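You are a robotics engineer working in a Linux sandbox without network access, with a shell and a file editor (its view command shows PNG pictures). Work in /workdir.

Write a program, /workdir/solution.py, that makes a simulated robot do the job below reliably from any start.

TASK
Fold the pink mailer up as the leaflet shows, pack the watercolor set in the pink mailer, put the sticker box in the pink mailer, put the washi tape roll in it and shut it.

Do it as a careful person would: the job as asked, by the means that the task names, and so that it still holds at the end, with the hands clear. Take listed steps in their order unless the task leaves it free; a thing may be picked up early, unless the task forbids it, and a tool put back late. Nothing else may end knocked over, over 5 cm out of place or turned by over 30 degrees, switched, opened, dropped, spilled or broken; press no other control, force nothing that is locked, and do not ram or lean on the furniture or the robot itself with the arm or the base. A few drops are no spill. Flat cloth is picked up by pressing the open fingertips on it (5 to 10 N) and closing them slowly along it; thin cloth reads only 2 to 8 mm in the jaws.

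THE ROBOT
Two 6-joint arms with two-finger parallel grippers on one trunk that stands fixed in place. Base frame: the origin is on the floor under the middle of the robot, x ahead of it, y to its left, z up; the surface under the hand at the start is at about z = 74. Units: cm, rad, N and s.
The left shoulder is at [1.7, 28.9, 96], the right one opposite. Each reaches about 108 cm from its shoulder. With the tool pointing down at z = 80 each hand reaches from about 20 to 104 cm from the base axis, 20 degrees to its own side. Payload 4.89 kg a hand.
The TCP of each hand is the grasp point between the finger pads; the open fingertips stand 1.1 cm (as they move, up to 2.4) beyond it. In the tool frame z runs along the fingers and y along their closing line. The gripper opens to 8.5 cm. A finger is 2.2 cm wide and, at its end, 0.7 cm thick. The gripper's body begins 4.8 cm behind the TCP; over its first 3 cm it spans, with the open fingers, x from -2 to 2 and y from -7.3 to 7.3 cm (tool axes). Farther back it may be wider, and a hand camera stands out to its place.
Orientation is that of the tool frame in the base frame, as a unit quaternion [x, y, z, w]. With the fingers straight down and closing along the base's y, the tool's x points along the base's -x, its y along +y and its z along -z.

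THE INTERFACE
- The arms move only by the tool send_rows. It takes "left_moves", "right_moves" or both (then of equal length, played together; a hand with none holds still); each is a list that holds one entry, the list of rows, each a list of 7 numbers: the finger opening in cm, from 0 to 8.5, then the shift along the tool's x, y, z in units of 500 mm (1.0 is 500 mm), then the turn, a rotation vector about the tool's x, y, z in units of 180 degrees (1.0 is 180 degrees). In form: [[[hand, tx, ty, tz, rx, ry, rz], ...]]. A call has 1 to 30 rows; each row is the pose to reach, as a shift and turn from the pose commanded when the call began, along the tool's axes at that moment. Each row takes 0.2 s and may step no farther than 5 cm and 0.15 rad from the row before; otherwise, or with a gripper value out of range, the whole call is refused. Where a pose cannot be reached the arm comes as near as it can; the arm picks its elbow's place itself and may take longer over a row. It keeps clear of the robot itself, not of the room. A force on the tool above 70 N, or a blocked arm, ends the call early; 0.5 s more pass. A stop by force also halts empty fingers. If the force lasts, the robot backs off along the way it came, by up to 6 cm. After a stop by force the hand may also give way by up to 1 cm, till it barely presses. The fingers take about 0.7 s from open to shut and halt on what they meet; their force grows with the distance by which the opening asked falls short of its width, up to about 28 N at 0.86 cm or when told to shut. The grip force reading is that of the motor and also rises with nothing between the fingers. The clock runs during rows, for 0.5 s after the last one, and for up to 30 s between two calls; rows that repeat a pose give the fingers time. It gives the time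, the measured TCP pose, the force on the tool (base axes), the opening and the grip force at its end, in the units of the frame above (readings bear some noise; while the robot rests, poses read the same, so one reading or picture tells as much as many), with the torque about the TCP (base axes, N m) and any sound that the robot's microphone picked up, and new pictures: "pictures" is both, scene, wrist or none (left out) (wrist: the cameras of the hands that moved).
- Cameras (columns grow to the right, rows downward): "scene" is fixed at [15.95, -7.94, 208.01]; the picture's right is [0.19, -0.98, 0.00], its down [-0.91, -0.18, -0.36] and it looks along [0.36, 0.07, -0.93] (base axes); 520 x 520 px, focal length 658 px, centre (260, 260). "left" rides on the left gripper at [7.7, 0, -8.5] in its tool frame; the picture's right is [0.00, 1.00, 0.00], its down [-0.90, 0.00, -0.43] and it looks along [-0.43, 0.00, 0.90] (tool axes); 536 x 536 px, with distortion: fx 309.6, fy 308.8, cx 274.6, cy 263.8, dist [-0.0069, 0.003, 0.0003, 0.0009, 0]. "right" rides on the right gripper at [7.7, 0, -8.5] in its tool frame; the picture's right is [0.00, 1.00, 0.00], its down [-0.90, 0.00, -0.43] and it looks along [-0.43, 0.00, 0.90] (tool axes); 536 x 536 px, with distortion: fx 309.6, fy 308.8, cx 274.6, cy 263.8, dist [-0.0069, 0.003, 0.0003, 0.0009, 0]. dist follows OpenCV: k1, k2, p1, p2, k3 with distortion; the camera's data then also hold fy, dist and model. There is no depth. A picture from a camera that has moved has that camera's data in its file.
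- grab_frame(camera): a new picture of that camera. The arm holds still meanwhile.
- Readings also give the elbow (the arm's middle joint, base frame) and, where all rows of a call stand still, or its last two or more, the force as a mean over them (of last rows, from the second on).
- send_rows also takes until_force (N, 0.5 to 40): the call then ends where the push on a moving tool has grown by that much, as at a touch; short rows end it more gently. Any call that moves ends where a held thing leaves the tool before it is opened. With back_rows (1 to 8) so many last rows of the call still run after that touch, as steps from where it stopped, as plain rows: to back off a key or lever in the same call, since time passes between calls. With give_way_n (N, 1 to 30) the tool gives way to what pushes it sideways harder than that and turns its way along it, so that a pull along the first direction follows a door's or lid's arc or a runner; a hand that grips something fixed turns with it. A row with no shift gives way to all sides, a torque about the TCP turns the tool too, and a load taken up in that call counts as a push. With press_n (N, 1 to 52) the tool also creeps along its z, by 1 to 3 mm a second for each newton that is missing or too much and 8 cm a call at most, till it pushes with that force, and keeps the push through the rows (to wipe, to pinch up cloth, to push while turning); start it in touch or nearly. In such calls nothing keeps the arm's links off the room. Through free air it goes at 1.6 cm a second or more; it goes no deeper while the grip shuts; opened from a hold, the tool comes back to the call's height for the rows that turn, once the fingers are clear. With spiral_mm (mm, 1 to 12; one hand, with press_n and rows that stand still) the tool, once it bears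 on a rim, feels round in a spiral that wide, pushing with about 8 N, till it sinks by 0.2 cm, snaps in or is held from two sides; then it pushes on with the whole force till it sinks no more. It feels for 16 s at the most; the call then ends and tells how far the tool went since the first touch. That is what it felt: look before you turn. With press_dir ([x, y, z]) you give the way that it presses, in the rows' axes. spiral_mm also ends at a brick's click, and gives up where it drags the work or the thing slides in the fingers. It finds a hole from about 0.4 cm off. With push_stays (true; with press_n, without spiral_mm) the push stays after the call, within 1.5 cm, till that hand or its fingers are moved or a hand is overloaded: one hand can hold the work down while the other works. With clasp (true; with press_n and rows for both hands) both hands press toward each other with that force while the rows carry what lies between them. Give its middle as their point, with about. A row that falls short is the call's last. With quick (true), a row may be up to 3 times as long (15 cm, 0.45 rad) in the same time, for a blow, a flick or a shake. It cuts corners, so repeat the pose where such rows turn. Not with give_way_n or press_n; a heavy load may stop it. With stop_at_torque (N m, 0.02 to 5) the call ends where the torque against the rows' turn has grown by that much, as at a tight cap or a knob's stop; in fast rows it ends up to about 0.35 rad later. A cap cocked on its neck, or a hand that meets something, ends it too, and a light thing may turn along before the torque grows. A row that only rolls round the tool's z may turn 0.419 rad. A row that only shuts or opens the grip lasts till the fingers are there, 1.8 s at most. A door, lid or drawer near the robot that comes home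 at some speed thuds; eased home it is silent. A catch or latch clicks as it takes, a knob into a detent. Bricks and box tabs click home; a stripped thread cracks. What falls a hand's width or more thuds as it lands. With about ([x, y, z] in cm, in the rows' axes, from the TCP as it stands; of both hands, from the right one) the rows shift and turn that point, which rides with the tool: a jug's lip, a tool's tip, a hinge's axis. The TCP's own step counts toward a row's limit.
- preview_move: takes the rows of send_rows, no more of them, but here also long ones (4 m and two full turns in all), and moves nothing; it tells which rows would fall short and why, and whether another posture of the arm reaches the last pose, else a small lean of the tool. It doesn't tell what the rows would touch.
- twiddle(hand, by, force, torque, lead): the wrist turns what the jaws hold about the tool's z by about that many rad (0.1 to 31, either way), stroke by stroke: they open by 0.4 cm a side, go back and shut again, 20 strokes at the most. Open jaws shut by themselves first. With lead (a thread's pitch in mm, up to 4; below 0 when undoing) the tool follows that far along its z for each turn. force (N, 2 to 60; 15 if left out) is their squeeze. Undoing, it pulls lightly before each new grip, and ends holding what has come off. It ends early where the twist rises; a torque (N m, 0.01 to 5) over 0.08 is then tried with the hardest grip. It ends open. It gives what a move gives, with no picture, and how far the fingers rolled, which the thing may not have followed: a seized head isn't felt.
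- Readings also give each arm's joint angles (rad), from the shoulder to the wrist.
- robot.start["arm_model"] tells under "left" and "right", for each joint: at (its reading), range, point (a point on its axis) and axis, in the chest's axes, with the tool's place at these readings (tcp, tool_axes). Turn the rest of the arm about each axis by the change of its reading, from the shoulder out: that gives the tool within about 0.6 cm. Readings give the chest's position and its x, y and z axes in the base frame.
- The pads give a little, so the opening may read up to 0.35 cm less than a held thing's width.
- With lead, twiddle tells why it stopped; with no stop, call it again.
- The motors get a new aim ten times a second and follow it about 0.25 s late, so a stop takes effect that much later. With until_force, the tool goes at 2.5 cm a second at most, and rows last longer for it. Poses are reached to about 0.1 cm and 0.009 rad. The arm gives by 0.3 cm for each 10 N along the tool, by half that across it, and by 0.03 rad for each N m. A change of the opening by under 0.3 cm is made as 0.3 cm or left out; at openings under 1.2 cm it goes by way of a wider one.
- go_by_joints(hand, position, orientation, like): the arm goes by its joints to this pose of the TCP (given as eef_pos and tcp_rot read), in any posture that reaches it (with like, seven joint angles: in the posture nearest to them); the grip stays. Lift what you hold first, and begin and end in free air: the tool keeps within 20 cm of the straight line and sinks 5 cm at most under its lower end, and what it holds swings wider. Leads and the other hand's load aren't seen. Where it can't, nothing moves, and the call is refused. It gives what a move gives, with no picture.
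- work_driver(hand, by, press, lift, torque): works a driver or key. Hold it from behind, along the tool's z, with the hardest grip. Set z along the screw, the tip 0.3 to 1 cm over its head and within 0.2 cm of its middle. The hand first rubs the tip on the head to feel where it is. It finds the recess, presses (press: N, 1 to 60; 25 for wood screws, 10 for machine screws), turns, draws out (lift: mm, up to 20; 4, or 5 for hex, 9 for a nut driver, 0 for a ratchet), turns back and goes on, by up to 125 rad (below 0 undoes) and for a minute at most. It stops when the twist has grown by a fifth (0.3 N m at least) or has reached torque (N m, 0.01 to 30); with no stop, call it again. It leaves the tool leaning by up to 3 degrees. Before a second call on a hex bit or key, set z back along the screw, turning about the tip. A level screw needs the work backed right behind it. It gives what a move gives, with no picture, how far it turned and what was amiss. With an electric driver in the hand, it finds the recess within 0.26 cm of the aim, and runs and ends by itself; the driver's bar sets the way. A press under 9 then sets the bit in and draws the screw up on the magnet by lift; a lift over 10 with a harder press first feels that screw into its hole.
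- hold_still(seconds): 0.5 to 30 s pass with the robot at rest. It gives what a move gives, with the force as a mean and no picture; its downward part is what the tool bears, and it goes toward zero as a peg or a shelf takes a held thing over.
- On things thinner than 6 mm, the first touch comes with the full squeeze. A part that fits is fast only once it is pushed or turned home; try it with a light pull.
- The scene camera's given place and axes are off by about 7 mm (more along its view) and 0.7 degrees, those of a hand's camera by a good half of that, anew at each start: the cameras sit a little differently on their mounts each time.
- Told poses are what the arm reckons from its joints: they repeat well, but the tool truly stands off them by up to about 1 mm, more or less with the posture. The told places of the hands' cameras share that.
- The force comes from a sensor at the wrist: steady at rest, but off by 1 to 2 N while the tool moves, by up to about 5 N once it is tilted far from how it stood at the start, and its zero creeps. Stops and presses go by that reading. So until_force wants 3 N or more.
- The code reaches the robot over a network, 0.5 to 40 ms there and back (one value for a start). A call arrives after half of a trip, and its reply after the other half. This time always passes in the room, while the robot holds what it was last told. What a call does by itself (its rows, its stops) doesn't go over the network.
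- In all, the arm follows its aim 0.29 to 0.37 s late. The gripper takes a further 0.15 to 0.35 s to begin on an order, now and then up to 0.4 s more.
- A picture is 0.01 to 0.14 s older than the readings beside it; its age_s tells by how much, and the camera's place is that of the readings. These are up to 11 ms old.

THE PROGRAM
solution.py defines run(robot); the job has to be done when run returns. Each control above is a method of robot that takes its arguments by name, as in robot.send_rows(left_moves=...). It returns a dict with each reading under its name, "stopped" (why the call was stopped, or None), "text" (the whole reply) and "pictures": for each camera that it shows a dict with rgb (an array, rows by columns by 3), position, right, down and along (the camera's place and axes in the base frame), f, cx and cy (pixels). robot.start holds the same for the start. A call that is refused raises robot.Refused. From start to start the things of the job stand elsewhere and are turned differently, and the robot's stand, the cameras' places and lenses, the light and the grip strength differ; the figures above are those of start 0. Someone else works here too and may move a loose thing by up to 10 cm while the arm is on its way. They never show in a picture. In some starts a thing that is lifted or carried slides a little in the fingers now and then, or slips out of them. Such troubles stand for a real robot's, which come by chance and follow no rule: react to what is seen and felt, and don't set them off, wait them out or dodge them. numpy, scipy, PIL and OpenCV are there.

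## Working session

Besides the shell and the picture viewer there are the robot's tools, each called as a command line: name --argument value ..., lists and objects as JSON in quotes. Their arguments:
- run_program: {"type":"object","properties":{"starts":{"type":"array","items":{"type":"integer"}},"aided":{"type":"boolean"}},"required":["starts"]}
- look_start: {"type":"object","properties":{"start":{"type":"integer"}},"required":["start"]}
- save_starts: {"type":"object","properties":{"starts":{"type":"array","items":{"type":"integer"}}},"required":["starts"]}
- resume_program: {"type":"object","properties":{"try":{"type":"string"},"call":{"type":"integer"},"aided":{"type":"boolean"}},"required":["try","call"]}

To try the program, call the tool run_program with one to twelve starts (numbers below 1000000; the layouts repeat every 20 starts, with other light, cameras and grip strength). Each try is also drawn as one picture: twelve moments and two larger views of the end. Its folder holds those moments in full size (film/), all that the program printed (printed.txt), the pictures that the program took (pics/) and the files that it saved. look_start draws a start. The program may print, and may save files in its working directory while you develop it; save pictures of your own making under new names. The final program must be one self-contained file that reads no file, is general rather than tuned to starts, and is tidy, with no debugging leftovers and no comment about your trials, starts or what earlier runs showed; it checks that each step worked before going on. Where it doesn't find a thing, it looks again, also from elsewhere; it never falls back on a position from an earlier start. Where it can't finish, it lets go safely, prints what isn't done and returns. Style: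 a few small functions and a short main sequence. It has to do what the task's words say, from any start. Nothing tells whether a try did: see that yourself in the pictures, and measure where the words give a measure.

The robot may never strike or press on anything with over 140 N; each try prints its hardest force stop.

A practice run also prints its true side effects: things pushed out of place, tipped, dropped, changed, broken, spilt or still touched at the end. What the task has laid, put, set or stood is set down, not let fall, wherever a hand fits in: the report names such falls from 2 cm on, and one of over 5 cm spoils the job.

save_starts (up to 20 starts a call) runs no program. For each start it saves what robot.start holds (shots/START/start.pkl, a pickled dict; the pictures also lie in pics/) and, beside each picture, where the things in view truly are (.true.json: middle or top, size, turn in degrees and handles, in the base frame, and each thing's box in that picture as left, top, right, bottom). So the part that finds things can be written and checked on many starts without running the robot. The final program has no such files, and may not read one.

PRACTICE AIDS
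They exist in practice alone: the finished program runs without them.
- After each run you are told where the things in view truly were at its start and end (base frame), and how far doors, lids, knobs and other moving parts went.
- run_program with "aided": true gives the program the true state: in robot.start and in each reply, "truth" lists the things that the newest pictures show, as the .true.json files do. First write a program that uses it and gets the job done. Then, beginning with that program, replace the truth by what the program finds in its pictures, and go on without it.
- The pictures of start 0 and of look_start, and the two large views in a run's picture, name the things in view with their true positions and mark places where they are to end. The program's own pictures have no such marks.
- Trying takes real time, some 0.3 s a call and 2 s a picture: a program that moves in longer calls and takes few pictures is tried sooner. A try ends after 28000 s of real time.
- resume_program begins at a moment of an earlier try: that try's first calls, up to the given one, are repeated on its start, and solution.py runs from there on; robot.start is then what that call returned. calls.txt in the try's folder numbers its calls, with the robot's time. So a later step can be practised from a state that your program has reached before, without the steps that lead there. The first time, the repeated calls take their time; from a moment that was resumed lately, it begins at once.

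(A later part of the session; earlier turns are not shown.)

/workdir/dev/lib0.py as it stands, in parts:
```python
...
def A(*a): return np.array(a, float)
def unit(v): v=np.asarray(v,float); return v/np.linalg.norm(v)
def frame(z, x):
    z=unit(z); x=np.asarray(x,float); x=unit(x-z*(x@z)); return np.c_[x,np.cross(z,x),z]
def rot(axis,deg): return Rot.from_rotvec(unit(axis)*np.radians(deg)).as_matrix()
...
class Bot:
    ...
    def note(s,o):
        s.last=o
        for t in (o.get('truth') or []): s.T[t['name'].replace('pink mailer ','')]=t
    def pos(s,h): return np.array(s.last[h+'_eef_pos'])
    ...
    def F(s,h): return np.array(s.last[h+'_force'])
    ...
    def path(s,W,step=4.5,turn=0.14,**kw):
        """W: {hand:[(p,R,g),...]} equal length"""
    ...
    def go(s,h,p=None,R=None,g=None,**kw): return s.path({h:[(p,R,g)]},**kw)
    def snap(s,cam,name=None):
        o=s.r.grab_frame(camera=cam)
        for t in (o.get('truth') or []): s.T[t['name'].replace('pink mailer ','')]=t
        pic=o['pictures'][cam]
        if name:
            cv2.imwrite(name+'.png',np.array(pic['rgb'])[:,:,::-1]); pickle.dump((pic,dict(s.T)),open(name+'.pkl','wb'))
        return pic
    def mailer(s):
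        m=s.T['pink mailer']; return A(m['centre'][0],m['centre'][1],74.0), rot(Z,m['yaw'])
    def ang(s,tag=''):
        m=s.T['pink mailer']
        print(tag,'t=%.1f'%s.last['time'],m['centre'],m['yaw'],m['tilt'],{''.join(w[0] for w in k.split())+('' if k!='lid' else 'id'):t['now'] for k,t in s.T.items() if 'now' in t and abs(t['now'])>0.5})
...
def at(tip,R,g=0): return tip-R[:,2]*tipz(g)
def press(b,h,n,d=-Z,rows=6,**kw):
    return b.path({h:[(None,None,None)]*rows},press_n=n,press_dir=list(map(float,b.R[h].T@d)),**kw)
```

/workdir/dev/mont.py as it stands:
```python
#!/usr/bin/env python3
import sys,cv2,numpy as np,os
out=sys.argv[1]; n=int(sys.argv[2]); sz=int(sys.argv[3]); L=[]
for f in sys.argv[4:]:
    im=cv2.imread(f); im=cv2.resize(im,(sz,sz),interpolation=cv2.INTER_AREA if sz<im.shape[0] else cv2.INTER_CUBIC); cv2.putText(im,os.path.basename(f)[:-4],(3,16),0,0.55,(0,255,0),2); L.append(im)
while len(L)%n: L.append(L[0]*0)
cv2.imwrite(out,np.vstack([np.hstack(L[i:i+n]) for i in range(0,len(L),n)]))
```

run_program --starts '[4]' --aided true

```text
start 4: the program ran to its end; ended at 51 s after 29 calls; force stops 0; side effects: fm box is still touched; picture: runs/004_start4/film.png
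truly, at the start (base frame, cm): pink mailer middle [57.0, -1.8, 74.1], turned -63.0 degrees; watercolor set middle [68.1, 25.9, 74.8], turned -90.0 degrees; pink mailer inside top [57.3, -1.6, 74.3], turned -63.0 degrees; sticker box middle [48.5, -35.1, 74.8], turned 113.0 degrees; washi tape roll middle [47.4, -25.3, 74.8], turned 26.0 degrees; yellow painting t-shirt middle [64.7, -58.0, 76.2], its own corners (two of the hem, then the upper outer ends) [[59.6, -60.3, 74.3], [65.1, -57.4, 74.2], [67.9, -64.2, 74.1], [60.3, -46.5, 74.1]], the middle of its top edge [69.2, -54.5, 74.2], 22% lying open; pink mailer left back ear middle [59.8, 12.0, 74.1], turned to 0.0 degrees (shut 90.0, open 0.0); pink mailer left wall top middle [49.9, 12.2, 74.1], turned to 0.0 degrees (shut 90.0, open 0.0); pink mailer left outer wall middle [51.5, 9.0, 74.1], turned to -0.0 degrees (shut 90.0, open 0.0); pink mailer left inner wall middle [48.3, 15.4, 74.1], turned to 0.0 degrees (shut 90.0, open 0.0); pink mailer left lid wing middle [68.1, 15.2, 74.1], turned to 0.0 degrees (shut 90.0, open 0.0); pink mailer back wall middle [64.9, 2.3, 74.1], turned to -0.0 degrees (shut 90.0, open 0.0); pink mailer lid middle [72.7, 6.2, 74.1], turned to -0.0 degrees (shut 90.0, open 0.0); pink mailer left front ear middle [44.2, 4.1, 74.1], turned to -0.0 degrees (shut 90.0, open 0.0); pink mailer right inner wall middle [65.7, -18.9, 74.1], turned to 0.0 degrees (shut 90.0, open 0.0); pink mailer tuck flap middle [80.2, 10.0, 74.1], turned to -0.0 degrees (shut 90.0, open 0.0)
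truly, at the end (base frame, cm): pink mailer middle [57.1, -1.7, 74.1], turned -63.0 degrees; watercolor set middle [68.1, 25.9, 74.8], turned -90.0 degrees; pink mailer inside top [57.4, -1.6, 74.3], turned -63.0 degrees; washi tape roll middle [47.4, -25.3, 74.8], turned 26.0 degrees; pink mailer left outer wall middle [51.5, 9.0, 74.2], turned to 0.0 degrees (shut 90.0, open 0.0); pink mailer front wall middle [49.2, -5.8, 74.2], turned to 1.3 degrees (shut 90.0, open 0.0); pink mailer left wall top middle [49.9, 12.2, 74.2], turned to -0.0 degrees (shut 90.0, open 0.0); pink mailer right front ear middle [54.3, -15.5, 74.2], turned to 0.0 degrees (shut 90.0, open 0.0); pink mailer left back ear middle [59.8, 12.1, 74.2], turned to 0.0 degrees (shut 90.0, open 0.0); pink mailer left front ear middle [44.2, 4.0, 74.2], turned to 0.0 degrees (shut 90.0, open 0.0); pink mailer back wall middle [65.0, 2.3, 74.2], turned to 0.0 degrees (shut 90.0, open 0.0); pink mailer left inner wall middle [48.3, 15.3, 74.2], turned to -0.0 degrees (shut 90.0, open 0.0); pink mailer right outer wall middle [62.6, -12.5, 74.2], turned to 0.0 degrees (shut 90.0, open 0.0); pink mailer left lid wing middle [68.1, 15.3, 74.2], turned to 0.0 degrees (shut 90.0, open 0.0); pink mailer right wall top middle [64.3, -15.7, 74.2], turned to -0.0 degrees (shut 90.0, open 0.0); pink mailer lid middle [72.8, 6.3, 74.2], turned to -0.0 degrees (shut 90.0, open 0.0)
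truly, parts that move: pink mailer left back ear turns from 90 (shut) to 0 (open) degrees: 0 at the start, 0 to 0 on the way, 0 at the end; pink mailer left wall top turns from 90 (shut) to 0 (open) degrees: 0 at the start, 0 to 0 on the way, -0 at the end; pink mailer left outer wall turns from 90 (shut) to 0 (open) degrees: -0 at the start, -0 to -0 on the way, 0 at the end; pink mailer left inner wall turns from 90 (shut) to 0 (open) degrees: 0 at the start, 0 to 0 on the way, -0 at the end; pink mailer left lid wing turns from 90 (shut) to 0 (open) degrees: 0 at the start, 0 to 0 on the way, 0 at the end; pink mailer back wall turns from 90 (shut) to 0 (open) degrees: -0 at the start, -0 to -0 on the way, 0 at the end; pink mailer lid turns from 90 (shut) to 0 (open) degrees: -0 at the start, -0 to -0 on the way, -0 at the end; pink mailer left front ear turns from 90 (shut) to 0 (open) degrees: -0 at the start, -0 to -0 on the way, 0 at the end
_elbow: [22.6, -35.09, 134.5]
left joints allow a turn about the tool's z of: [3.84, -2.094]
chest position: [-0.03, 0.01, 96.02]
chest axes: [[1.0, 0.0, 0.0004], [0.0, 1.0, 0.0], [-0.0004, 0.0, 1.0]]
L [54.15  3.89 76.33] [-3.4  2.2 19.3]
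0.3 [ 46.73 -12.58  76.73] [0.1 0.7 0.4] [-3.7  2.4 19.4]
0.2 [ 46.74 -12.66  76.67] [-0.1  0.7  0.4] [-3.6  2.3 19.2]
0.1 [ 46.79 -12.61  76.49] [0.1 0.6 0.5] [-3.3  2.2 19.4]
0.05 [ 46.79 -12.61  76.49] [0.7 0.3 0.7] [-3.4  1.8 19.5]
0 [ 46.75 -12.6   76.44] [0.4 0.5 0.1] [-3.7  2.4 19.5]
-0.05 [ 46.75 -12.6   76.44] [0.1 1.  0.4] [-3.3  2.3 19.2]
-0.1 [ 46.72 -12.61  76.39] [0.4 0.6 1.6] [-3.7  2.3 19.3]
edge -13.6 [  4.96 -13.58   2.5 ] [-0.4   0.09 -0.1 ] [-3.23 -1.72 19.3 ]
edge -13.3 [  5.01 -13.33   2.44] [-0.31  0.05  0.2 ] [-3.19 -2.3  19.8 ]
edge -13.2 [  4.99 -13.24   2.48] [-0.1  -0.85  0.4 ] [-3.1  -1.68 19.4 ]
edge -13.1 [  4.99 -13.24   2.48] [ 0.34 -1.97  0.3 ] [-3.14 -1.54 19.3 ]
edge -13.0 [  5.01 -13.19   2.48] [ 0.86 -4.48  0.7 ] [-3.14 -1.09 19.1 ]
a3 F[ 0.02 -3.26 -0.3 ] L[-2.   2.1 19.3] t=16.6 [57.0, -1.7, 74.1] -63.0 0 {'fw': 1.6}
a6 F[-0.31  0.05  0.2 ] L[-2.1  2.4 19.2] t=17.4 [57.1, -1.7, 74.1] -63.0 0 {'fw': 1.3}
a10 F[-1.07  0.99  0.1 ] L[-1.9  2.  19.4] t=18.3 [57.1, -1.7, 74.1] -63.0 0 {'fw': 1.3}
a15 F[-0.09  0.05 -0.4 ] L[-2.7  2.6 19.9] t=19.3 [57.1, -1.7, 74.1] -63.0 0 {'fw': 1.3}
a25 F[-0.49  0.14 -0.1 ] L[-2.6  2.3 19.7] t=20.6 [57.1, -1.7, 74.1] -63.0 0 {'fw': 1.3}
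a40 F[-0.27 -0.31  0.  ] L[-2.3  2.5 19.2] t=21.9 [57.1, -1.7, 74.1] -63.0 0 {'fw': 1.3}
a60 F[-0.32 -0.4   0.5 ] L[-1.8  2.  18.9] t=23.3 [57.1, -1.7, 74.1] -63.0 0 {'fw': 1.3}
a80 F[-0.63  0.09  0.2 ] L[-2.   1.9 19.6] t=25.0 [57.1, -1.7, 74.1] -63.0 0 {'fw': 1.3}
a100 F[-0.23 -0.45  0.1 ] L[-2.3  2.2 19.3] t=26.2 [57.1, -1.7, 74.1] -63.0 0 {'fw': 1.3}
a120 F[ 0.13 -0.4   0.  ] L[-1.8  1.9 19.5] t=27.5 [57.1, -1.7, 74.1] -63.0 0 {'fw': 1.3}
released t=30.1 [57.1, -1.7, 74.1] -63.0 0 {'fw': 1.3}
later t=50.7 [57.1, -1.7, 74.1] -63.0 0 {'fw': 1.3}
```

```bash
cd /workdir/dev; cat > e2.py <<'EOF'
def run(robot):
    b=Bot(robot); c,M=b.mailer()
    W=lambda x,y,z: c+M@A(x,y,z)
    RL=M@frame(rot(Y,-35)@-Z,-Y)
    RR=M@frame(-Z,-Y)
    b.path({'left':[(at(W(-5,0,12),RL),RL,0)],'right':[(at(W(5,-14,12),RR),RR,0)]})
    b.path({'left':[(at(W(-5,0,1.0),RL),RL,0)],'right':[(at(W(5,-14,0.5),RR),RR,0)]})
    o=press(b,'left',25,push_stays=True)
    b.go('right',at(W(5,-13.8,-0.1),RR)); print(b.pos('right'),b.F('right'))
    press(b,'right',8,M@Y); print(M.T@(b.pos('right')-c),M.T@b.F('right'))
    for i in range(8):
        b.path({'right':[(b.p['right']+Z*0.05*k,None,None) for k in range(1,5)]},press_n=8,press_dir=list(b.R['right'].T@M@Y),pictures='wrist'); b.ang(f'{M.T@(b.pos("right")-c)} F{M.T@b.F("right")}')
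    b.snap('scene'); b.snap('left','l')
    h=0
    for a in (25,40,60,80,100,120):
        r=6.45
        y=-5.65-r*np.cos(np.radians(a))-1.1+0.2; z=r*np.sin(np.radians(min(a,25)))*0.6+h
        y=-5.65-z/np.tan(np.radians(a))-1.1-0.1
        if a>80: z=3.5; y=-5.65-z/np.tan(np.radians(a))-1.1-0.1
        b.go('right',at(W(5,y,z),RR),step=0.5,pictures='wrist'); b.ang(f'a{a} F{M.T@b.F("right")} L{b.F("left")}')
    b.go('right',at(W(5,-14,3.5),RR),step=1,pictures='both'); b.ang('released')
    b.note(robot.hold_still(seconds=20)); b.snap('scene'); b.snap('right'); b.ang('later')
EOF
./mk lib0.py e2.py
```

```text
(no output)
```

run_program --starts '[4]' --aided true

```text
start 4: the program ran to its end; ended at 52 s after 25 calls; force stops 0; side effects: fm box is still touched; picture: runs/005_start4/film.png
truly, at the start (base frame, cm): pink mailer middle [57.0, -1.8, 74.1], turned -63.0 degrees; watercolor set middle [68.1, 25.9, 74.8], turned -90.0 degrees; pink mailer inside top [57.3, -1.6, 74.3], turned -63.0 degrees; sticker box middle [48.5, -35.1, 74.8], turned 113.0 degrees; washi tape roll middle [47.4, -25.3, 74.8], turned 26.0 degrees; yellow painting t-shirt middle [64.7, -58.0, 76.2], its own corners (two of the hem, then the upper outer ends) [[59.6, -60.3, 74.3], [65.1, -57.4, 74.2], [67.9, -64.2, 74.1], [60.3, -46.5, 74.1]], the middle of its top edge [69.2, -54.5, 74.2], 22% lying open; pink mailer left back ear middle [59.8, 12.0, 74.1], turned to 0.0 degrees (shut 90.0, open 0.0); pink mailer left wall top middle [49.9, 12.2, 74.1], turned to 0.0 degrees (shut 90.0, open 0.0); pink mailer left outer wall middle [51.5, 9.0, 74.1], turned to -0.0 degrees (shut 90.0, open 0.0); pink mailer left inner wall middle [48.3, 15.4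, 74.1], turned to 0.0 degrees (shut 90.0, open 0.0); pink mailer left lid wing middle [68.1, 15.2, 74.1], turned to 0.0 degrees (shut 90.0, open 0.0); pink mailer back wall middle [64.9, 2.3, 74.1], turned to -0.0 degrees (shut 90.0, open 0.0); pink mailer lid middle [72.7, 6.2, 74.1], turned to -0.0 degrees (shut 90.0, open 0.0); pink mailer left front ear middle [44.2, 4.1, 74.1], turned to -0.0 degrees (shut 90.0, open 0.0); pink mailer right inner wall middle [65.7, -18.9, 74.1], turned to 0.0 degrees (shut 90.0, open 0.0); pink mailer tuck flap middle [80.2, 10.0, 74.1], turned to -0.0 degrees (shut 90.0, open 0.0)
truly, at the end (base frame, cm): pink mailer middle [57.2, -1.6, 74.1], turned -62.0 degrees; watercolor set middle [68.1, 25.9, 74.8], turned -90.0 degrees; pink mailer inside top [57.6, -1.4, 74.3], turned -62.0 degrees; washi tape roll middle [47.4, -25.3, 74.8], turned 26.0 degrees; pink mailer left outer wall middle [51.5, 9.0, 74.2], turned to 0.0 degrees (shut 90.0, open 0.0); pink mailer front wall middle [49.4, -5.8, 74.2], turned to 1.2 degrees (shut 90.0, open 0.0); pink mailer left wall top middle [49.8, 12.2, 74.2], turned to -0.0 degrees (shut 90.0, open 0.0); pink mailer left back ear middle [59.7, 12.2, 74.2], turned to 0.0 degrees (shut 90.0, open 0.0); pink mailer right front ear middle [54.7, -15.5, 74.2], turned to 0.0 degrees (shut 90.0, open 0.0); pink mailer left front ear middle [44.3, 3.9, 74.2], turned to -0.0 degrees (shut 90.0, open 0.0); pink mailer back wall middle [65.1, 2.6, 74.1], turned to 0.0 degrees (shut 90.0, open 0.0); pink mailer left inner wall middle [48.1, 15.3, 74.2], turned to -0.0 degrees (shut 90.0, open 0.0); pink mailer right outer wall middle [63.0, -12.3, 74.2], turned to 0.0 degrees (shut 90.0, open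 0.0); pink mailer left lid wing middle [68.0, 15.6, 74.2], turned to 0.0 degrees (shut 90.0, open 0.0); pink mailer lid middle [72.8, 6.7, 74.1], turned to -0.0 degrees (shut 90.0, open 0.0); pink mailer right wall top middle [64.7, -15.4, 74.2], turned to -0.0 degrees (shut 90.0, open 0.0)
truly, parts that move: pink mailer left back ear turns from 90 (shut) to 0 (open) degrees: 0 at the start, 0 to 0 on the way, 0 at the end; pink mailer left wall top turns from 90 (shut) to 0 (open) degrees: 0 at the start, 0 to 0 on the way, -0 at the end; pink mailer left outer wall turns from 90 (shut) to 0 (open) degrees: -0 at the start, -0 to -0 on the way, 0 at the end; pink mailer left inner wall turns from 90 (shut) to 0 (open) degrees: 0 at the start, 0 to 0 on the way, -0 at the end; pink mailer left lid wing turns from 90 (shut) to 0 (open) degrees: 0 at the start, 0 to 0 on the way, 0 at the end; pink mailer back wall turns from 90 (shut) to 0 (open) degrees: -0 at the start, -0 to -0 on the way, 0 at the end; pink mailer lid turns from 90 (shut) to 0 (open) degrees: -0 at the start, -0 to -0 on the way, -0 at the end; pink mailer left front ear turns from 90 (shut) to 0 (open) degrees: -0 at the start, -0 to -0 on the way, -0 at the end
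[ 46.97 -12.57  76.4 ] [-0.4  0.4  2.1]
[  4.98 -13.24   2.39] [ 0.  -5.5  4.7]
[  4.99 -13.2    2.41] F[ 0.54 -5.55  0.3 ] t=9.9 [57.0, -1.8, 74.1] -63.0 0 {}
[  5.04 -13.03   2.6 ] F[ 1.47 -6.81  0.2 ] t=11.4 [57.1, -1.7, 74.1] -62.0 0 {'fw': 1.3}
[  4.94 -12.86   2.88] F[-0.45 -6.39  0.2 ] t=12.8 [57.2, -1.6, 74.1] -62.0 0 {'fw': 1.8}
[  4.97 -12.35   3.15] F[-0.18  0.09  0.1 ] t=14.3 [57.2, -1.6, 74.1] -62.0 0 {'fw': 1.2}
[  4.94 -11.42   3.34] F[-0.49  0.14  0.1 ] t=15.8 [57.2, -1.6, 74.1] -62.0 0 {'fw': 1.2}
[  4.96 -10.52   3.51] F[-0.49  0.36  0.  ] t=17.2 [57.2, -1.6, 74.1] -62.0 0 {'fw': 1.2}
[ 4.98 -9.67  3.77] F[-0.35  0.41 -0.1 ] t=18.6 [57.2, -1.6, 74.1] -62.0 0 {'fw': 1.2}
[ 4.92 -8.77  3.95] F[-0.59 -0.49  0.2 ] t=20.1 [57.2, -1.6, 74.1] -62.0 0 {'fw': 1.2}
a25 F[-0.49  0.14  0.4 ] L[-0.7  4.2 25.5] t=21.7 [57.2, -1.6, 74.1] -62.0 0 {'fw': 1.2}
a40 F[-0.14 -0.49  0.6 ] L[-1.3  4.  25.8] t=23.1 [57.2, -1.6, 74.1] -62.0 0 {'fw': 1.2}
a60 F[-0.36 -0.04  0.1 ] L[-1.1  3.7 25.6] t=24.4 [57.2, -1.6, 74.1] -62.0 0 {'fw': 1.2}
a80 F[-0.   -0.22 -0.4 ] L[-0.7  3.4 26. ] t=25.4 [57.2, -1.6, 74.1] -62.0 0 {'fw': 1.2}
a100 F[-0.36 -0.27 -0.1 ] L[-0.4  3.4 25.5] t=27.0 [57.2, -1.6, 74.1] -62.0 0 {'fw': 1.2}
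a120 F[-0.45 -0.22  0.8 ] L[-1.   3.9 25.6] t=28.3 [57.2, -1.6, 74.1] -62.0 0 {'fw': 1.2}
released t=31.1 [57.2, -1.6, 74.1] -62.0 0 {'fw': 1.2}
later t=51.6 [57.2, -1.6, 74.1] -62.0 0 {'fw': 1.2}
```

```bash
cd /workdir/dev; cat > e2.py <<'EOF'
def run(robot):
    b=Bot(robot); c,M=b.mailer()
    W=lambda x,y,z: c+M@A(x,y,z)
    RL=M@frame(rot(X,35)@rot(Y,-20)@-Z,-X)
    RR=M@frame(-Z,-Y)
    b.path({'left':[(at(W(3,2,12),RL),RL,0)],'right':[(at(W(3,-14,12),RR),RR,0)]})
    b.path({'left':[(at(W(3,2,1.0),RL),RL,0)],'right':[(at(W(3,-14,3),RR),RR,0)]})
    o=press(b,'left',30,push_stays=True); print(b.F('left'))
    for name,R,half,n,g in (('side',M@frame(-Z,-Y),1.1,8,0),('side',M@frame(-Z,-Y),1.1,15,0),('back',M@frame(-Z,X),0.7,10,0),('pad',M@frame(-Z,X),0,10,8.5)):
        if name=='pad': break
        b.go('right',at(W(3,-14,3),R),R,g)
        b.go('right',at(W(3,-12.6-half,-0.1),R))
        press(b,'right',n,M@Y,rows=10); print(name,M.T@(b.pos('right')-c),M.T@b.F('right'))
        p=b.p['right']
        b.path({'right':[(p+M@A(0,0.15+0.01*n,0),None,None),(p+M@A(0,0.3+0.01*n,0.7),None,None),(p+M@A(0,0.55+0.01*n,1.5),None,None)]},pictures='wrist'); b.ang(f'{M.T@(b.pos("right")-c)} F{M.T@b.F("right")}')
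        if b.T['front wall']['now']>6: break
    b.snap('scene'); b.snap('left','l')
EOF
./mk lib0.py e2.py
```

```text
(no output)
```

run_program --starts '[4]' --aided true

```text
start 4: the program ran to its end; ended at 24 s after 17 calls; force stops 0; side effects: fm box is still touched; picture: runs/006_start4/film.png
truly, at the start (base frame, cm): pink mailer middle [57.0, -1.8, 74.1], turned -63.0 degrees; watercolor set middle [68.1, 25.9, 74.8], turned -90.0 degrees; pink mailer inside top [57.3, -1.6, 74.3], turned -63.0 degrees; sticker box middle [48.5, -35.1, 74.8], turned 113.0 degrees; washi tape roll middle [47.4, -25.3, 74.8], turned 26.0 degrees; yellow painting t-shirt middle [64.7, -58.0, 76.2], its own corners (two of the hem, then the upper outer ends) [[59.6, -60.3, 74.3], [65.1, -57.4, 74.2], [67.9, -64.2, 74.1], [60.3, -46.5, 74.1]], the middle of its top edge [69.2, -54.5, 74.2], 22% lying open; pink mailer left back ear middle [59.8, 12.0, 74.1], turned to 0.0 degrees (shut 90.0, open 0.0); pink mailer left wall top middle [49.9, 12.2, 74.1], turned to 0.0 degrees (shut 90.0, open 0.0); pink mailer left outer wall middle [51.5, 9.0, 74.1], turned to -0.0 degrees (shut 90.0, open 0.0); pink mailer left inner wall middle [48.3, 15.4, 74.1], turned to 0.0 degrees (shut 90.0, open 0.0); pink mailer left lid wing middle [68.1, 15.2, 74.1], turned to 0.0 degrees (shut 90.0, open 0.0); pink mailer back wall middle [64.9, 2.3, 74.1], turned to -0.0 degrees (shut 90.0, open 0.0); pink mailer lid middle [72.7, 6.2, 74.1], turned to -0.0 degrees (shut 90.0, open 0.0); pink mailer left front ear middle [44.2, 4.1, 74.1], turned to -0.0 degrees (shut 90.0, open 0.0); pink mailer right inner wall middle [65.7, -18.9, 74.1], turned to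 0.0 degrees (shut 90.0, open 0.0); pink mailer tuck flap middle [80.2, 10.0, 74.1], turned to -0.0 degrees (shut 90.0, open 0.0)
truly, at the end (base frame, cm): pink mailer middle [57.3, -1.7, 74.1], turned -63.0 degrees; watercolor set middle [68.1, 25.9, 74.8], turned -90.0 degrees; pink mailer inside top [57.7, -1.5, 74.3], turned -63.0 degrees; sticker box middle [48.5, -35.1, 74.8], turned 113.0 degrees; washi tape roll middle [47.4, -25.3, 74.8], turned 26.0 degrees; pink mailer front wall middle [49.4, -5.7, 74.1], turned to -0.0 degrees (shut 90.0, open 0.0); pink mailer back wall middle [65.2, 2.4, 74.2], turned to 0.0 degrees (shut 90.0, open 0.0); pink mailer right front ear middle [54.5, -15.5, 74.1], turned to 0.0 degrees (shut 90.0, open 0.0); pink mailer right outer wall middle [62.8, -12.5, 74.2], turned to 0.1 degrees (shut 90.0, open 0.0); pink mailer right back ear middle [70.1, -7.5, 74.2], turned to 0.1 degrees (shut 90.0, open 0.0); pink mailer right wall top middle [64.5, -15.6, 74.2], turned to -0.0 degrees (shut 90.0, open 0.0); pink mailer left outer wall middle [51.8, 9.1, 74.2], turned to 0.1 degrees (shut 90.0, open 0.0); pink mailer left front ear middle [44.5, 4.1, 74.1], turned to -0.0 degrees (shut 90.0, open 0.0); pink mailer left back ear middle [60.1, 12.1, 74.2], turned to 0.1 degrees (shut 90.0, open 0.0); pink mailer lid middle [73.0, 6.4, 74.2], turned to -0.0 degrees (shut 90.0, open 0.0); pink mailer right inner wall middle [66.1, -18.8, 74.2], turned to -0.0 degrees (shut 90.0, open 0.0)
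truly, parts that move: pink mailer left back ear turns from 90 (shut) to 0 (open) degrees: 0 at the start, 0 to 0.1 on the way, 0.1 at the end; pink mailer left wall top turns from 90 (shut) to 0 (open) degrees: 0 at the start, 0 to 0 on the way, 0 at the end; pink mailer left outer wall turns from 90 (shut) to 0 (open) degrees: -0 at the start, -0 to 0.1 on the way, 0.1 at the end; pink mailer left inner wall turns from 90 (shut) to 0 (open) degrees: 0 at the start, 0 to 0 on the way, 0 at the end; pink mailer left lid wing turns from 90 (shut) to 0 (open) degrees: 0 at the start, 0 to 0 on the way, 0 at the end; pink mailer back wall turns from 90 (shut) to 0 (open) degrees: -0 at the start, -0 to -0 on the way, 0 at the end; pink mailer lid turns from 90 (shut) to 0 (open) degrees: -0 at the start, -0 to -0 on the way, -0 at the end; pink mailer left front ear turns from 90 (shut) to 0 (open) degrees: -0 at the start, -0 to -0 on the way, -0 at the end
[-3.9  3.9 29.9]
side [  3.01 -13.27   2.39] [ 0.85 -6.49  6.1 ]
[  2.97 -12.89   3.43] F[ 0.29 -9.35 -5.4 ] t=12.1 [57.1, -1.7, 74.1] -63.0 0 {'fw': 1.2}
side [  2.96 -13.2    2.39] [  1.81 -15.4    9.8 ]
[  2.98 -12.56   3.24] F[ -0.68 -13.46  -6.3 ] t=17.8 [57.3, -1.7, 74.1] -63.0 0 {'fw': 1.0}
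SHORT right 1.760639492156299 time: 19.7
left_eef_pos: [58.84, -3.24, 76.47]
left_tcp_rot: [0.537, 0.767, 0.153, 0.315]
left_force: [1.3, 10.8, 28.0]
left_still pressing with: 30
left_moment: [-0.96, -0.17, -0.97]
left_grip_width: 0.0
left_grasp_force: 32.0
left_joint angles: [0.616, 0.836, 0.0, 1.895, 3.393, 1.864, -0.707]
left
back [  2.91 -12.97   2.63] [ 6.24 -9.13  5.7 ]
SHORT right 1.495704123294639 time: 24.2
left_eef_pos: [58.84, -3.24, 76.46]
left_tcp_rot: [0.537, 0.767, 0.153, 0.315]
left_force: [0.2, 11.3, 30.0]
left_still pressing with: 30
left_moment: [-0.92, -0.19, -0.98]
left_grip_width: 0.0
left_grasp_force: 32.4
left_joint angles: [0.616, 0.836, 0.0, 1.894, 3.393, 1.864, -0.707]
left
[  2.89 -12.73   2.69] F[  6.18 -10.56   3.9 ] t=24.2 [57.3, -1.7, 74.1] -63.0 0 {}
```

```bash
cd /workdir/runs/006_start4; ls pics film; cat calls.txt | cut -c1-150; ../../dev/mont.py ../../v/a.png 3 500 film/06* film/08* film/11* $(ls pics/*right.png | sed -n 2,3p) l.png
```

```text
film:
00_0s.png
01_6s.png
02_6s.png
03_11s.png
04_11s.png
05_17s.png
06_17s.png
07_23s.png
08_23s.png
09_24s.png
10_24s.png
11_24s.png

pics:
000_left.json
000_left.png
000_right.json
000_right.png
000_scene.json
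000_scene.png
009_right.json
009_right.png
014_right.json
014_right.png
019_right.json
019_right.png
020_scene.json
020_scene.png
021_left.json
021_left.png
1 2.6 s send_rows
2 3.9 s send_rows
3 5.7 s send_rows
4 6.6 s send_rows
5 8.2 s send_rows
6 10.9 s send_rows
7 12.1 s send_rows
8 13.1 s send_rows
9 14.0 s send_rows
10 16.6 s send_rows
11 17.8 s send_rows
12 19.7 s send_rows
13 20.5 s send_rows
14 23.1 s send_rows
15 24.2 s send_rows
16 24.2 s grab_frame
17 24.3 s grab_frame
```

View /workdir/v/a.png

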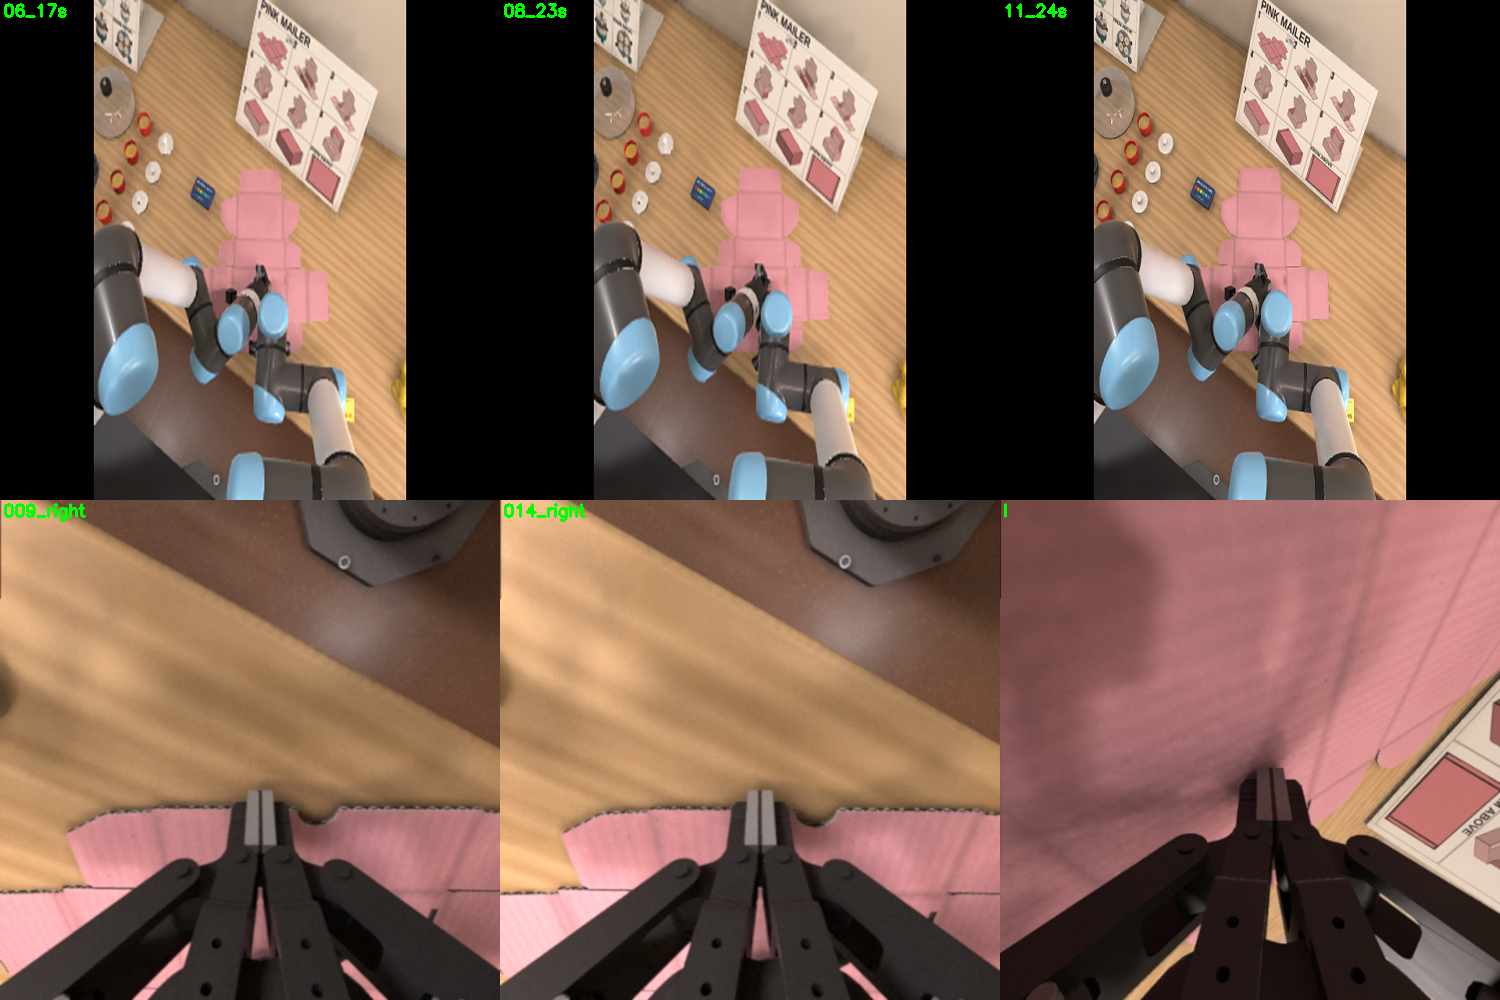

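```bash
cd /workdir/dev; cat >> lib0.py <<'EOF'
def lean(to,deg,cam):
    """tool whose body leans by deg toward horizontal direction to; camera side cam"""
    a=np.radians(deg); return frame(-(np.cos(a)*Z+np.sin(a)*unit(to)),cam)
EOF
cat > e2.py <<'EOF'
def run(robot):
    b=Bot(robot); c,M=b.mailer()
    W=lambda x,y,z: c+M@A(x,y,z)
    RL=M@lean(A(-1,0.6,0),35,-Y)
    RR=M@frame(-Z,-Y)
    b.path({'left':[(at(W(3,3,12),RL),RL,0)],'right':[(at(W(3,-14,12),RR),RR,0)]})
    b.path({'left':[(at(W(3,3,1.0),RL),RL,0)],'right':[(at(W(3,-14,3),RR),RR,0)]})
    o=press(b,'left',30,push_stays=True); print(b.F('left'))
    for name,R,half,n,g in (('side',M@frame(-Z,-Y),1.1,8,0),('side',M@frame(-Z,-Y),1.1,15,0),('back',M@frame(-Z,X),0.7,10,0),('back',M@frame(-Z,X),0.7,20,0)):
        b.go('right',at(W(3,-14,3),R),R,g)
        b.go('right',at(W(3,-12.6-half,-0.1),R))
        press(b,'right',n,M@Y,rows=10); print(name,M.T@(b.pos('right')-c),M.T@b.F('right'))
        p=b.p['right']
        b.path({'right':[(p+M@A(0,0.15+0.01*n,0),None,None),(p+M@A(0,0.3+0.01*n,0.7),None,None),(p+M@A(0,0.55+0.01*n,1.5),None,None)]},pictures='wrist'); b.ang(f'{M.T@(b.pos("right")-c)} F{M.T@b.F("right")}')
        if b.T['front wall']['now']>6: break
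    b.snap('scene'); b.snap('left','l')
EOF
./mk lib0.py e2.py
```

```text
(no output)
```

run_program --starts '[4]' --aided true

```text
start 4: the program ran to its end; ended at 11 s after 9 calls; force stops 0; side effects: fm box is still touched; fm box front is still touched; picture: runs/007_start4/film.png
truly, at the start (base frame, cm): pink mailer middle [57.0, -1.8, 74.1], turned -63.0 degrees; watercolor set middle [68.1, 25.9, 74.8], turned -90.0 degrees; pink mailer inside top [57.3, -1.6, 74.3], turned -63.0 degrees; sticker box middle [48.5, -35.1, 74.8], turned 113.0 degrees; washi tape roll middle [47.4, -25.3, 74.8], turned 26.0 degrees; yellow painting t-shirt middle [64.7, -58.0, 76.2], its own corners (two of the hem, then the upper outer ends) [[59.6, -60.3, 74.3], [65.1, -57.4, 74.2], [67.9, -64.2, 74.1], [60.3, -46.5, 74.1]], the middle of its top edge [69.2, -54.5, 74.2], 22% lying open; pink mailer left back ear middle [59.8, 12.0, 74.1], turned to 0.0 degrees (shut 90.0, open 0.0); pink mailer left wall top middle [49.9, 12.2, 74.1], turned to 0.0 degrees (shut 90.0, open 0.0); pink mailer left outer wall middle [51.5, 9.0, 74.1], turned to -0.0 degrees (shut 90.0, open 0.0); pink mailer left inner wall middle [48.3, 15.4, 74.1], turned to 0.0 degrees (shut 90.0, open 0.0); pink mailer left lid wing middle [68.1, 15.2, 74.1], turned to 0.0 degrees (shut 90.0, open 0.0); pink mailer back wall middle [64.9, 2.3, 74.1], turned to -0.0 degrees (shut 90.0, open 0.0); pink mailer lid middle [72.7, 6.2, 74.1], turned to -0.0 degrees (shut 90.0, open 0.0); pink mailer left front ear middle [44.2, 4.1, 74.1], turned to -0.0 degrees (shut 90.0, open 0.0); pink mailer right inner wall middle [65.7, -18.9, 74.1], turned to 0.0 degrees (shut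 90.0, open 0.0); pink mailer tuck flap middle [80.2, 10.0, 74.1], turned to -0.0 degrees (shut 90.0, open 0.0)
truly, at the end (base frame, cm): pink mailer middle [57.3, -1.6, 74.2], turned -63.0 degrees; watercolor set middle [68.1, 25.9, 74.8], turned -90.0 degrees; pink mailer inside top [57.6, -1.5, 74.3], turned -63.0 degrees; sticker box middle [48.5, -35.1, 74.8], turned 113.0 degrees; washi tape roll middle [47.4, -25.3, 74.8], turned 26.0 degrees; pink mailer back wall middle [65.2, 2.4, 74.2], turned to 0.0 degrees (shut 90.0, open 0.0); pink mailer front wall middle [49.4, -5.6, 74.7], turned to 10.6 degrees (shut 90.0, open 0.0); pink mailer right front ear middle [54.5, -15.4, 74.7], turned to 0.0 degrees (shut 90.0, open 0.0); pink mailer right back ear middle [70.1, -7.5, 74.2], turned to 0.0 degrees (shut 90.0, open 0.0); pink mailer right outer wall middle [62.8, -12.4, 74.2], turned to 0.0 degrees (shut 90.0, open 0.0); pink mailer left back ear middle [60.1, 12.1, 74.2], turned to 0.1 degrees (shut 90.0, open 0.0); pink mailer lid middle [73.0, 6.4, 74.2], turned to -0.0 degrees (shut 90.0, open 0.0); pink mailer right wall top middle [64.4, -15.6, 74.2], turned to -0.0 degrees (shut 90.0, open 0.0); pink mailer left outer wall middle [51.8, 9.2, 74.2], turned to 0.1 degrees (shut 90.0, open 0.0); pink mailer left front ear middle [44.5, 4.2, 74.7], turned to 0.0 degrees (shut 90.0, open 0.0); pink mailer right lid wing middle [77.6, -2.6, 74.2], turned to 0.0 degrees (shut 90.0, open 0.0)
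truly, parts that move: pink mailer left back ear turns from 90 (shut) to 0 (open) degrees: 0 at the start, 0 to 0.1 on the way, 0.1 at the end; pink mailer left wall top turns from 90 (shut) to 0 (open) degrees: 0 at the start, 0 to 0 on the way, 0 at the end; pink mailer left outer wall turns from 90 (shut) to 0 (open) degrees: -0 at the start, -0 to 0.1 on the way, 0.1 at the end; pink mailer left inner wall turns from 90 (shut) to 0 (open) degrees: 0 at the start, 0 to 0 on the way, 0 at the end; pink mailer left lid wing turns from 90 (shut) to 0 (open) degrees: 0 at the start, 0 to 0 on the way, 0 at the end; pink mailer back wall turns from 90 (shut) to 0 (open) degrees: -0 at the start, -0 to -0 on the way, 0 at the end; pink mailer lid turns from 90 (shut) to 0 (open) degrees: -0 at the start, -0 to -0 on the way, -0 at the end; pink mailer left front ear turns from 90 (shut) to 0 (open) degrees: -0 at the start, -0 to -0 on the way, 0 at the end
[-8.5  3.2 30.3]
side [  2.95 -13.21   2.38] [ 0.79 -7.7   4.6 ]
[  2.98 -12.76   3.61] F[  0.81 -11.41  -1.2 ] t=11.2 [57.3, -1.6, 74.2] -63.0 0 {'fw': 10.5}
```

```bash
cd /workdir/dev; cat > e2.py <<'EOF'
def run(robot):
    b=Bot(robot); c,M=b.mailer()
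    W=lambda x,y,z: c+M@A(x,y,z)
    RL=M@lean(A(-1,0.6,0),35,-Y)
    R=RR=M@frame(-Z,-Y)
    b.path({'left':[(at(W(3,4,12),RL),RL,0)],'right':[(at(W(3,-14,12),RR),RR,0)]})
    b.path({'left':[(at(W(3,4,1.0),RL),RL,0)],'right':[(at(W(3,-14,3),RR),RR,0)]})
    o=press(b,'left',30,push_stays=True); print(b.F('left'))
    n=8
    b.go('right',at(W(3,-13.7,-0.1),R))
    press(b,'right',n,M@Y,rows=10); print(M.T@(b.pos('right')-c),M.T@b.F('right'))
    p=b.p['right']
    b.path({'right':[(p+M@A(0,0.15+0.01*n,0),None,None),(p+M@A(0,0.3+0.01*n,0.7),None,None),(p+M@A(0,0.55+0.01*n,1.5),None,None),(p+M@A(0,0.9+0.01*n,2.5),None,None)]},pictures='wrist'); b.ang(f'{M.T@(b.pos("right")-c)} F{M.T@b.F("right")}')
    b.go('right',at(W(3,-14.5,2),R),pictures='wrist'); b.ang('rel')
    c,M=b.mailer()
    b.go('right',at(W(3,-14.5,0.3),R))
    for a in (30,45,60,75,90,105,120,135,150):
        z=0.5 if a<31 else (2 if a<61 else 3.0 if a<125 else 2.0)
        if a<90: y=-5.65-min(6.45*np.cos(np.radians(a)),99)-1.1-0.2; z=6.45*np.sin(np.radians(a))-1.0
        else: y=-5.65-z/np.tan(np.radians(a))-1.1-0.15/np.sin(np.radians(a))
        b.go('right',at(W(3,-14.5,z),R),step=2)
        b.go('right',at(W(3,y,z),RR),step=1,pictures='wrist'); b.note(robot.hold_still(seconds=0.5)); s=f'a{a} F{M.T@np.array(b.last["right_mean force"])} held {b.T["front wall"]["now"]}'
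        b.go('right',at(W(3,-14.5,z),R),step=1,pictures='wrist'); b.ang(s)
    for t in (5,20,30):
        b.note(robot.hold_still(seconds=t)); b.snap('right'); b.ang('later')
EOF
./mk lib0.py e2.py
```

```text
(no output)
```

run_program --starts '[4]' --aided true

```text
start 4: the program ran to its end; ended at 124 s after 50 calls; force stops 0; side effects: fm box is still touched; picture: runs/008_start4/film.png
truly, at the start (base frame, cm): pink mailer middle [57.0, -1.8, 74.1], turned -63.0 degrees; watercolor set middle [68.1, 25.9, 74.8], turned -90.0 degrees; pink mailer inside top [57.3, -1.6, 74.3], turned -63.0 degrees; sticker box middle [48.5, -35.1, 74.8], turned 113.0 degrees; washi tape roll middle [47.4, -25.3, 74.8], turned 26.0 degrees; yellow painting t-shirt middle [64.7, -58.0, 76.2], its own corners (two of the hem, then the upper outer ends) [[59.6, -60.3, 74.3], [65.1, -57.4, 74.2], [67.9, -64.2, 74.1], [60.3, -46.5, 74.1]], the middle of its top edge [69.2, -54.5, 74.2], 22% lying open; pink mailer left back ear middle [59.8, 12.0, 74.1], turned to 0.0 degrees (shut 90.0, open 0.0); pink mailer left wall top middle [49.9, 12.2, 74.1], turned to 0.0 degrees (shut 90.0, open 0.0); pink mailer left outer wall middle [51.5, 9.0, 74.1], turned to -0.0 degrees (shut 90.0, open 0.0); pink mailer left inner wall middle [48.3, 15.4, 74.1], turned to 0.0 degrees (shut 90.0, open 0.0); pink mailer left lid wing middle [68.1, 15.2, 74.1], turned to 0.0 degrees (shut 90.0, open 0.0); pink mailer back wall middle [64.9, 2.3, 74.1], turned to -0.0 degrees (shut 90.0, open 0.0); pink mailer lid middle [72.7, 6.2, 74.1], turned to -0.0 degrees (shut 90.0, open 0.0); pink mailer left front ear middle [44.2, 4.1, 74.1], turned to -0.0 degrees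 (shut 90.0, open 0.0); pink mailer right inner wall middle [65.7, -18.9, 74.1], turned to 0.0 degrees (shut 90.0, open 0.0); pink mailer tuck flap middle [80.2, 10.0, 74.1], turned to -0.0 degrees (shut 90.0, open 0.0)
truly, at the end (base frame, cm): pink mailer middle [57.3, -1.7, 74.2], turned -63.0 degrees; watercolor set middle [68.1, 25.9, 74.8], turned -90.0 degrees; pink mailer inside top [57.7, -1.5, 74.3], turned -63.0 degrees; sticker box middle [48.5, -35.1, 74.8], turned 113.0 degrees; washi tape roll middle [47.4, -25.3, 74.8], turned 26.0 degrees; pink mailer back wall middle [65.3, 2.3, 74.1], turned to 0.0 degrees (shut 90.0, open 0.0); pink mailer front wall middle [49.4, -5.7, 74.2], turned to 0.0 degrees (shut 90.0, open 0.0); pink mailer right back ear middle [70.1, -7.6, 74.2], turned to 0.0 degrees (shut 90.0, open 0.0); pink mailer right front ear middle [54.4, -15.4, 74.2], turned to 0.3 degrees (shut 90.0, open 0.0); pink mailer right outer wall middle [62.8, -12.5, 74.2], turned to 0.1 degrees (shut 90.0, open 0.0); pink mailer lid middle [73.1, 6.3, 74.2], turned to 0.1 degrees (shut 90.0, open 0.0); pink mailer left back ear middle [60.2, 12.1, 74.2], turned to 0.0 degrees (shut 90.0, open 0.0); pink mailer right wall top middle [64.4, -15.7, 74.2], turned to -0.0 degrees (shut 90.0, open 0.0); pink mailer left outer wall middle [51.9, 9.1, 74.2], turned to 0.1 degrees (shut 90.0, open 0.0); pink mailer right lid wing middle [77.7, -2.8, 74.2], turned to 0.0 degrees (shut 90.0, open 0.0); pink mailer left front ear middle [44.6, 4.2, 74.2], turned to -0.0 degrees (shut 90.0, open 0.0)
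truly, parts that move: pink mailer left back ear turns from 90 (shut) to 0 (open) degrees: 0 at the start, 0 to 0 on the way, 0 at the end; pink mailer left wall top turns from 90 (shut) to 0 (open) degrees: 0 at the start, 0 to 0 on the way, 0 at the end; pink mailer left outer wall turns from 90 (shut) to 0 (open) degrees: -0 at the start, -0 to 0.6 on the way, 0.1 at the end; pink mailer left inner wall turns from 90 (shut) to 0 (open) degrees: 0 at the start, 0 to 0 on the way, 0 at the end; pink mailer left lid wing turns from 90 (shut) to 0 (open) degrees: 0 at the start, 0 to 0 on the way, 0 at the end; pink mailer back wall turns from 90 (shut) to 0 (open) degrees: -0 at the start, -0 to 3.1 on the way, 0 at the end; pink mailer lid turns from 90 (shut) to 0 (open) degrees: -0 at the start, -0 to 0.1 on the way, 0.1 at the end; pink mailer left front ear turns from 90 (shut) to 0 (open) degrees: -0 at the start, -0 to -0 on the way, -0 at the end
[-8.2  3.5 30.1]
[  2.96 -13.22   2.38] [ 0.48 -7.65  4.6 ]
[  2.97 -12.52   4.69] F[  0.24 -15.39   0.6 ] t=10.7 [57.4, -1.6, 74.5] -63.0 3 {'low': 0.6, 'bw': 3.1, 'fw': 11.8, 'row': 0.7}
rel t=11.6 [57.4, -1.6, 74.1] -63.0 0 {}
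a30 F[-0.69 -0.33  0.25] held 0.1 t=16.5 [57.4, -1.6, 74.2] -63.0 0 {}
a45 F[-0.49 -0.48 -0.02] held 0.1 t=21.1 [57.4, -1.6, 74.2] -63.0 0 {}
a60 F[-0.15 -0.35  0.31] held 0.1 t=26.2 [57.4, -1.6, 74.2] -63.0 0 {}
a75 F[-0.51 -0.14 -0.01] held 0.1 t=31.8 [57.4, -1.6, 74.2] -63.0 0 {}
a90 F[-0.58 -0.34  0.42] held 0.1 t=38.4 [57.4, -1.6, 74.2] -63.0 0 {}
a105 F[-0.22  0.   -0.05] held 0.1 t=45.1 [57.4, -1.6, 74.2] -63.0 0 {}
a120 F[-0.18 -0.47  0.22] held 0.1 t=52.3 [57.4, -1.6, 74.2] -63.0 0 {}
a135 F[-0.58 -0.26  0.21] held 0.1 t=59.6 [57.4, -1.6, 74.2] -63.0 0 {}
a150 F[-0.32 -0.7   0.11] held 0.1 t=67.2 [57.4, -1.7, 74.2] -63.0 0 {}
later t=72.7 [57.4, -1.7, 74.2] -63.0 0 {}
later t=93.3 [57.3, -1.7, 74.2] -63.0 0 {}
later t=123.9 [57.3, -1.7, 74.2] -63.0 0 {}
```

```bash
cd /workdir/dev; cat > e2.py <<'EOF'
def run(robot):
    b=Bot(robot); c,M=b.mailer()
    W=lambda x,y,z: c+M@A(x,y,z)
    RL=M@lean(A(0,1,0),50,Z)
    R=RR=M@frame(-Z,-Y)
    b.path({'left':[(at(W(0,-2,12),RL,8.5),RL,8.5)],'right':[(at(W(3,-20,12),RR),RR,0)]})
    b.path({'left':[(at(W(0,-2,2.0),RL,8.5),RL,8.5)],'right':[(at(W(3,-14,3),RR),RR,0)]})
    o=press(b,'left',25,push_stays=True); print(b.F('left'),M.T@(b.pos('left')-c))
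    n=6
    b.go('right',at(W(3,-13.7,-0.1),R))
    press(b,'right',n,M@Y,rows=10); print(M.T@(b.pos('right')-c),M.T@b.F('right'))
    p=b.p['right']; r=6.45
    b.path({'right':[(p+M@A(0,0.12+r*(1-np.cos(a)),r*np.sin(a)),None,None) for a in np.radians([0,6,14,22,30,38,45])]},pictures='wrist'); b.ang(f'{M.T@(b.pos("right")-c)} F{M.T@b.F("right")}')
    c,M=b.mailer()
    for a in (60,75,90,105,120,135):
        z=3.5 if a<125 else 3.0
        if a<90: y=-5.65-6.45*np.cos(np.radians(a))-1.1-0.2
        else: y=-5.65-z/np.tan(np.radians(a))-1.1-0.15/np.sin(np.radians(a))
        b.go('right',at(W(3,y,z),RR),step=1,pictures='wrist'); b.note(robot.hold_still(seconds=0.5)); s=f'a{a} F{M.T@np.array(b.last["right_mean force"])} held {b.T["front wall"]["now"]}'
        if a>=90: b.go('right',at(W(3,y-(5 if a<110 else 7),z),R),step=1,pictures='wrist')
        b.ang(s)
    b.go('right',at(W(3,-14,3),R),step=1,pictures='wrist')
    for t in (5,20,30):
        b.note(robot.hold_still(seconds=t)); b.snap('right'); b.ang('later')
EOF
./mk lib0.py e2.py
```

```text
(no output)
```

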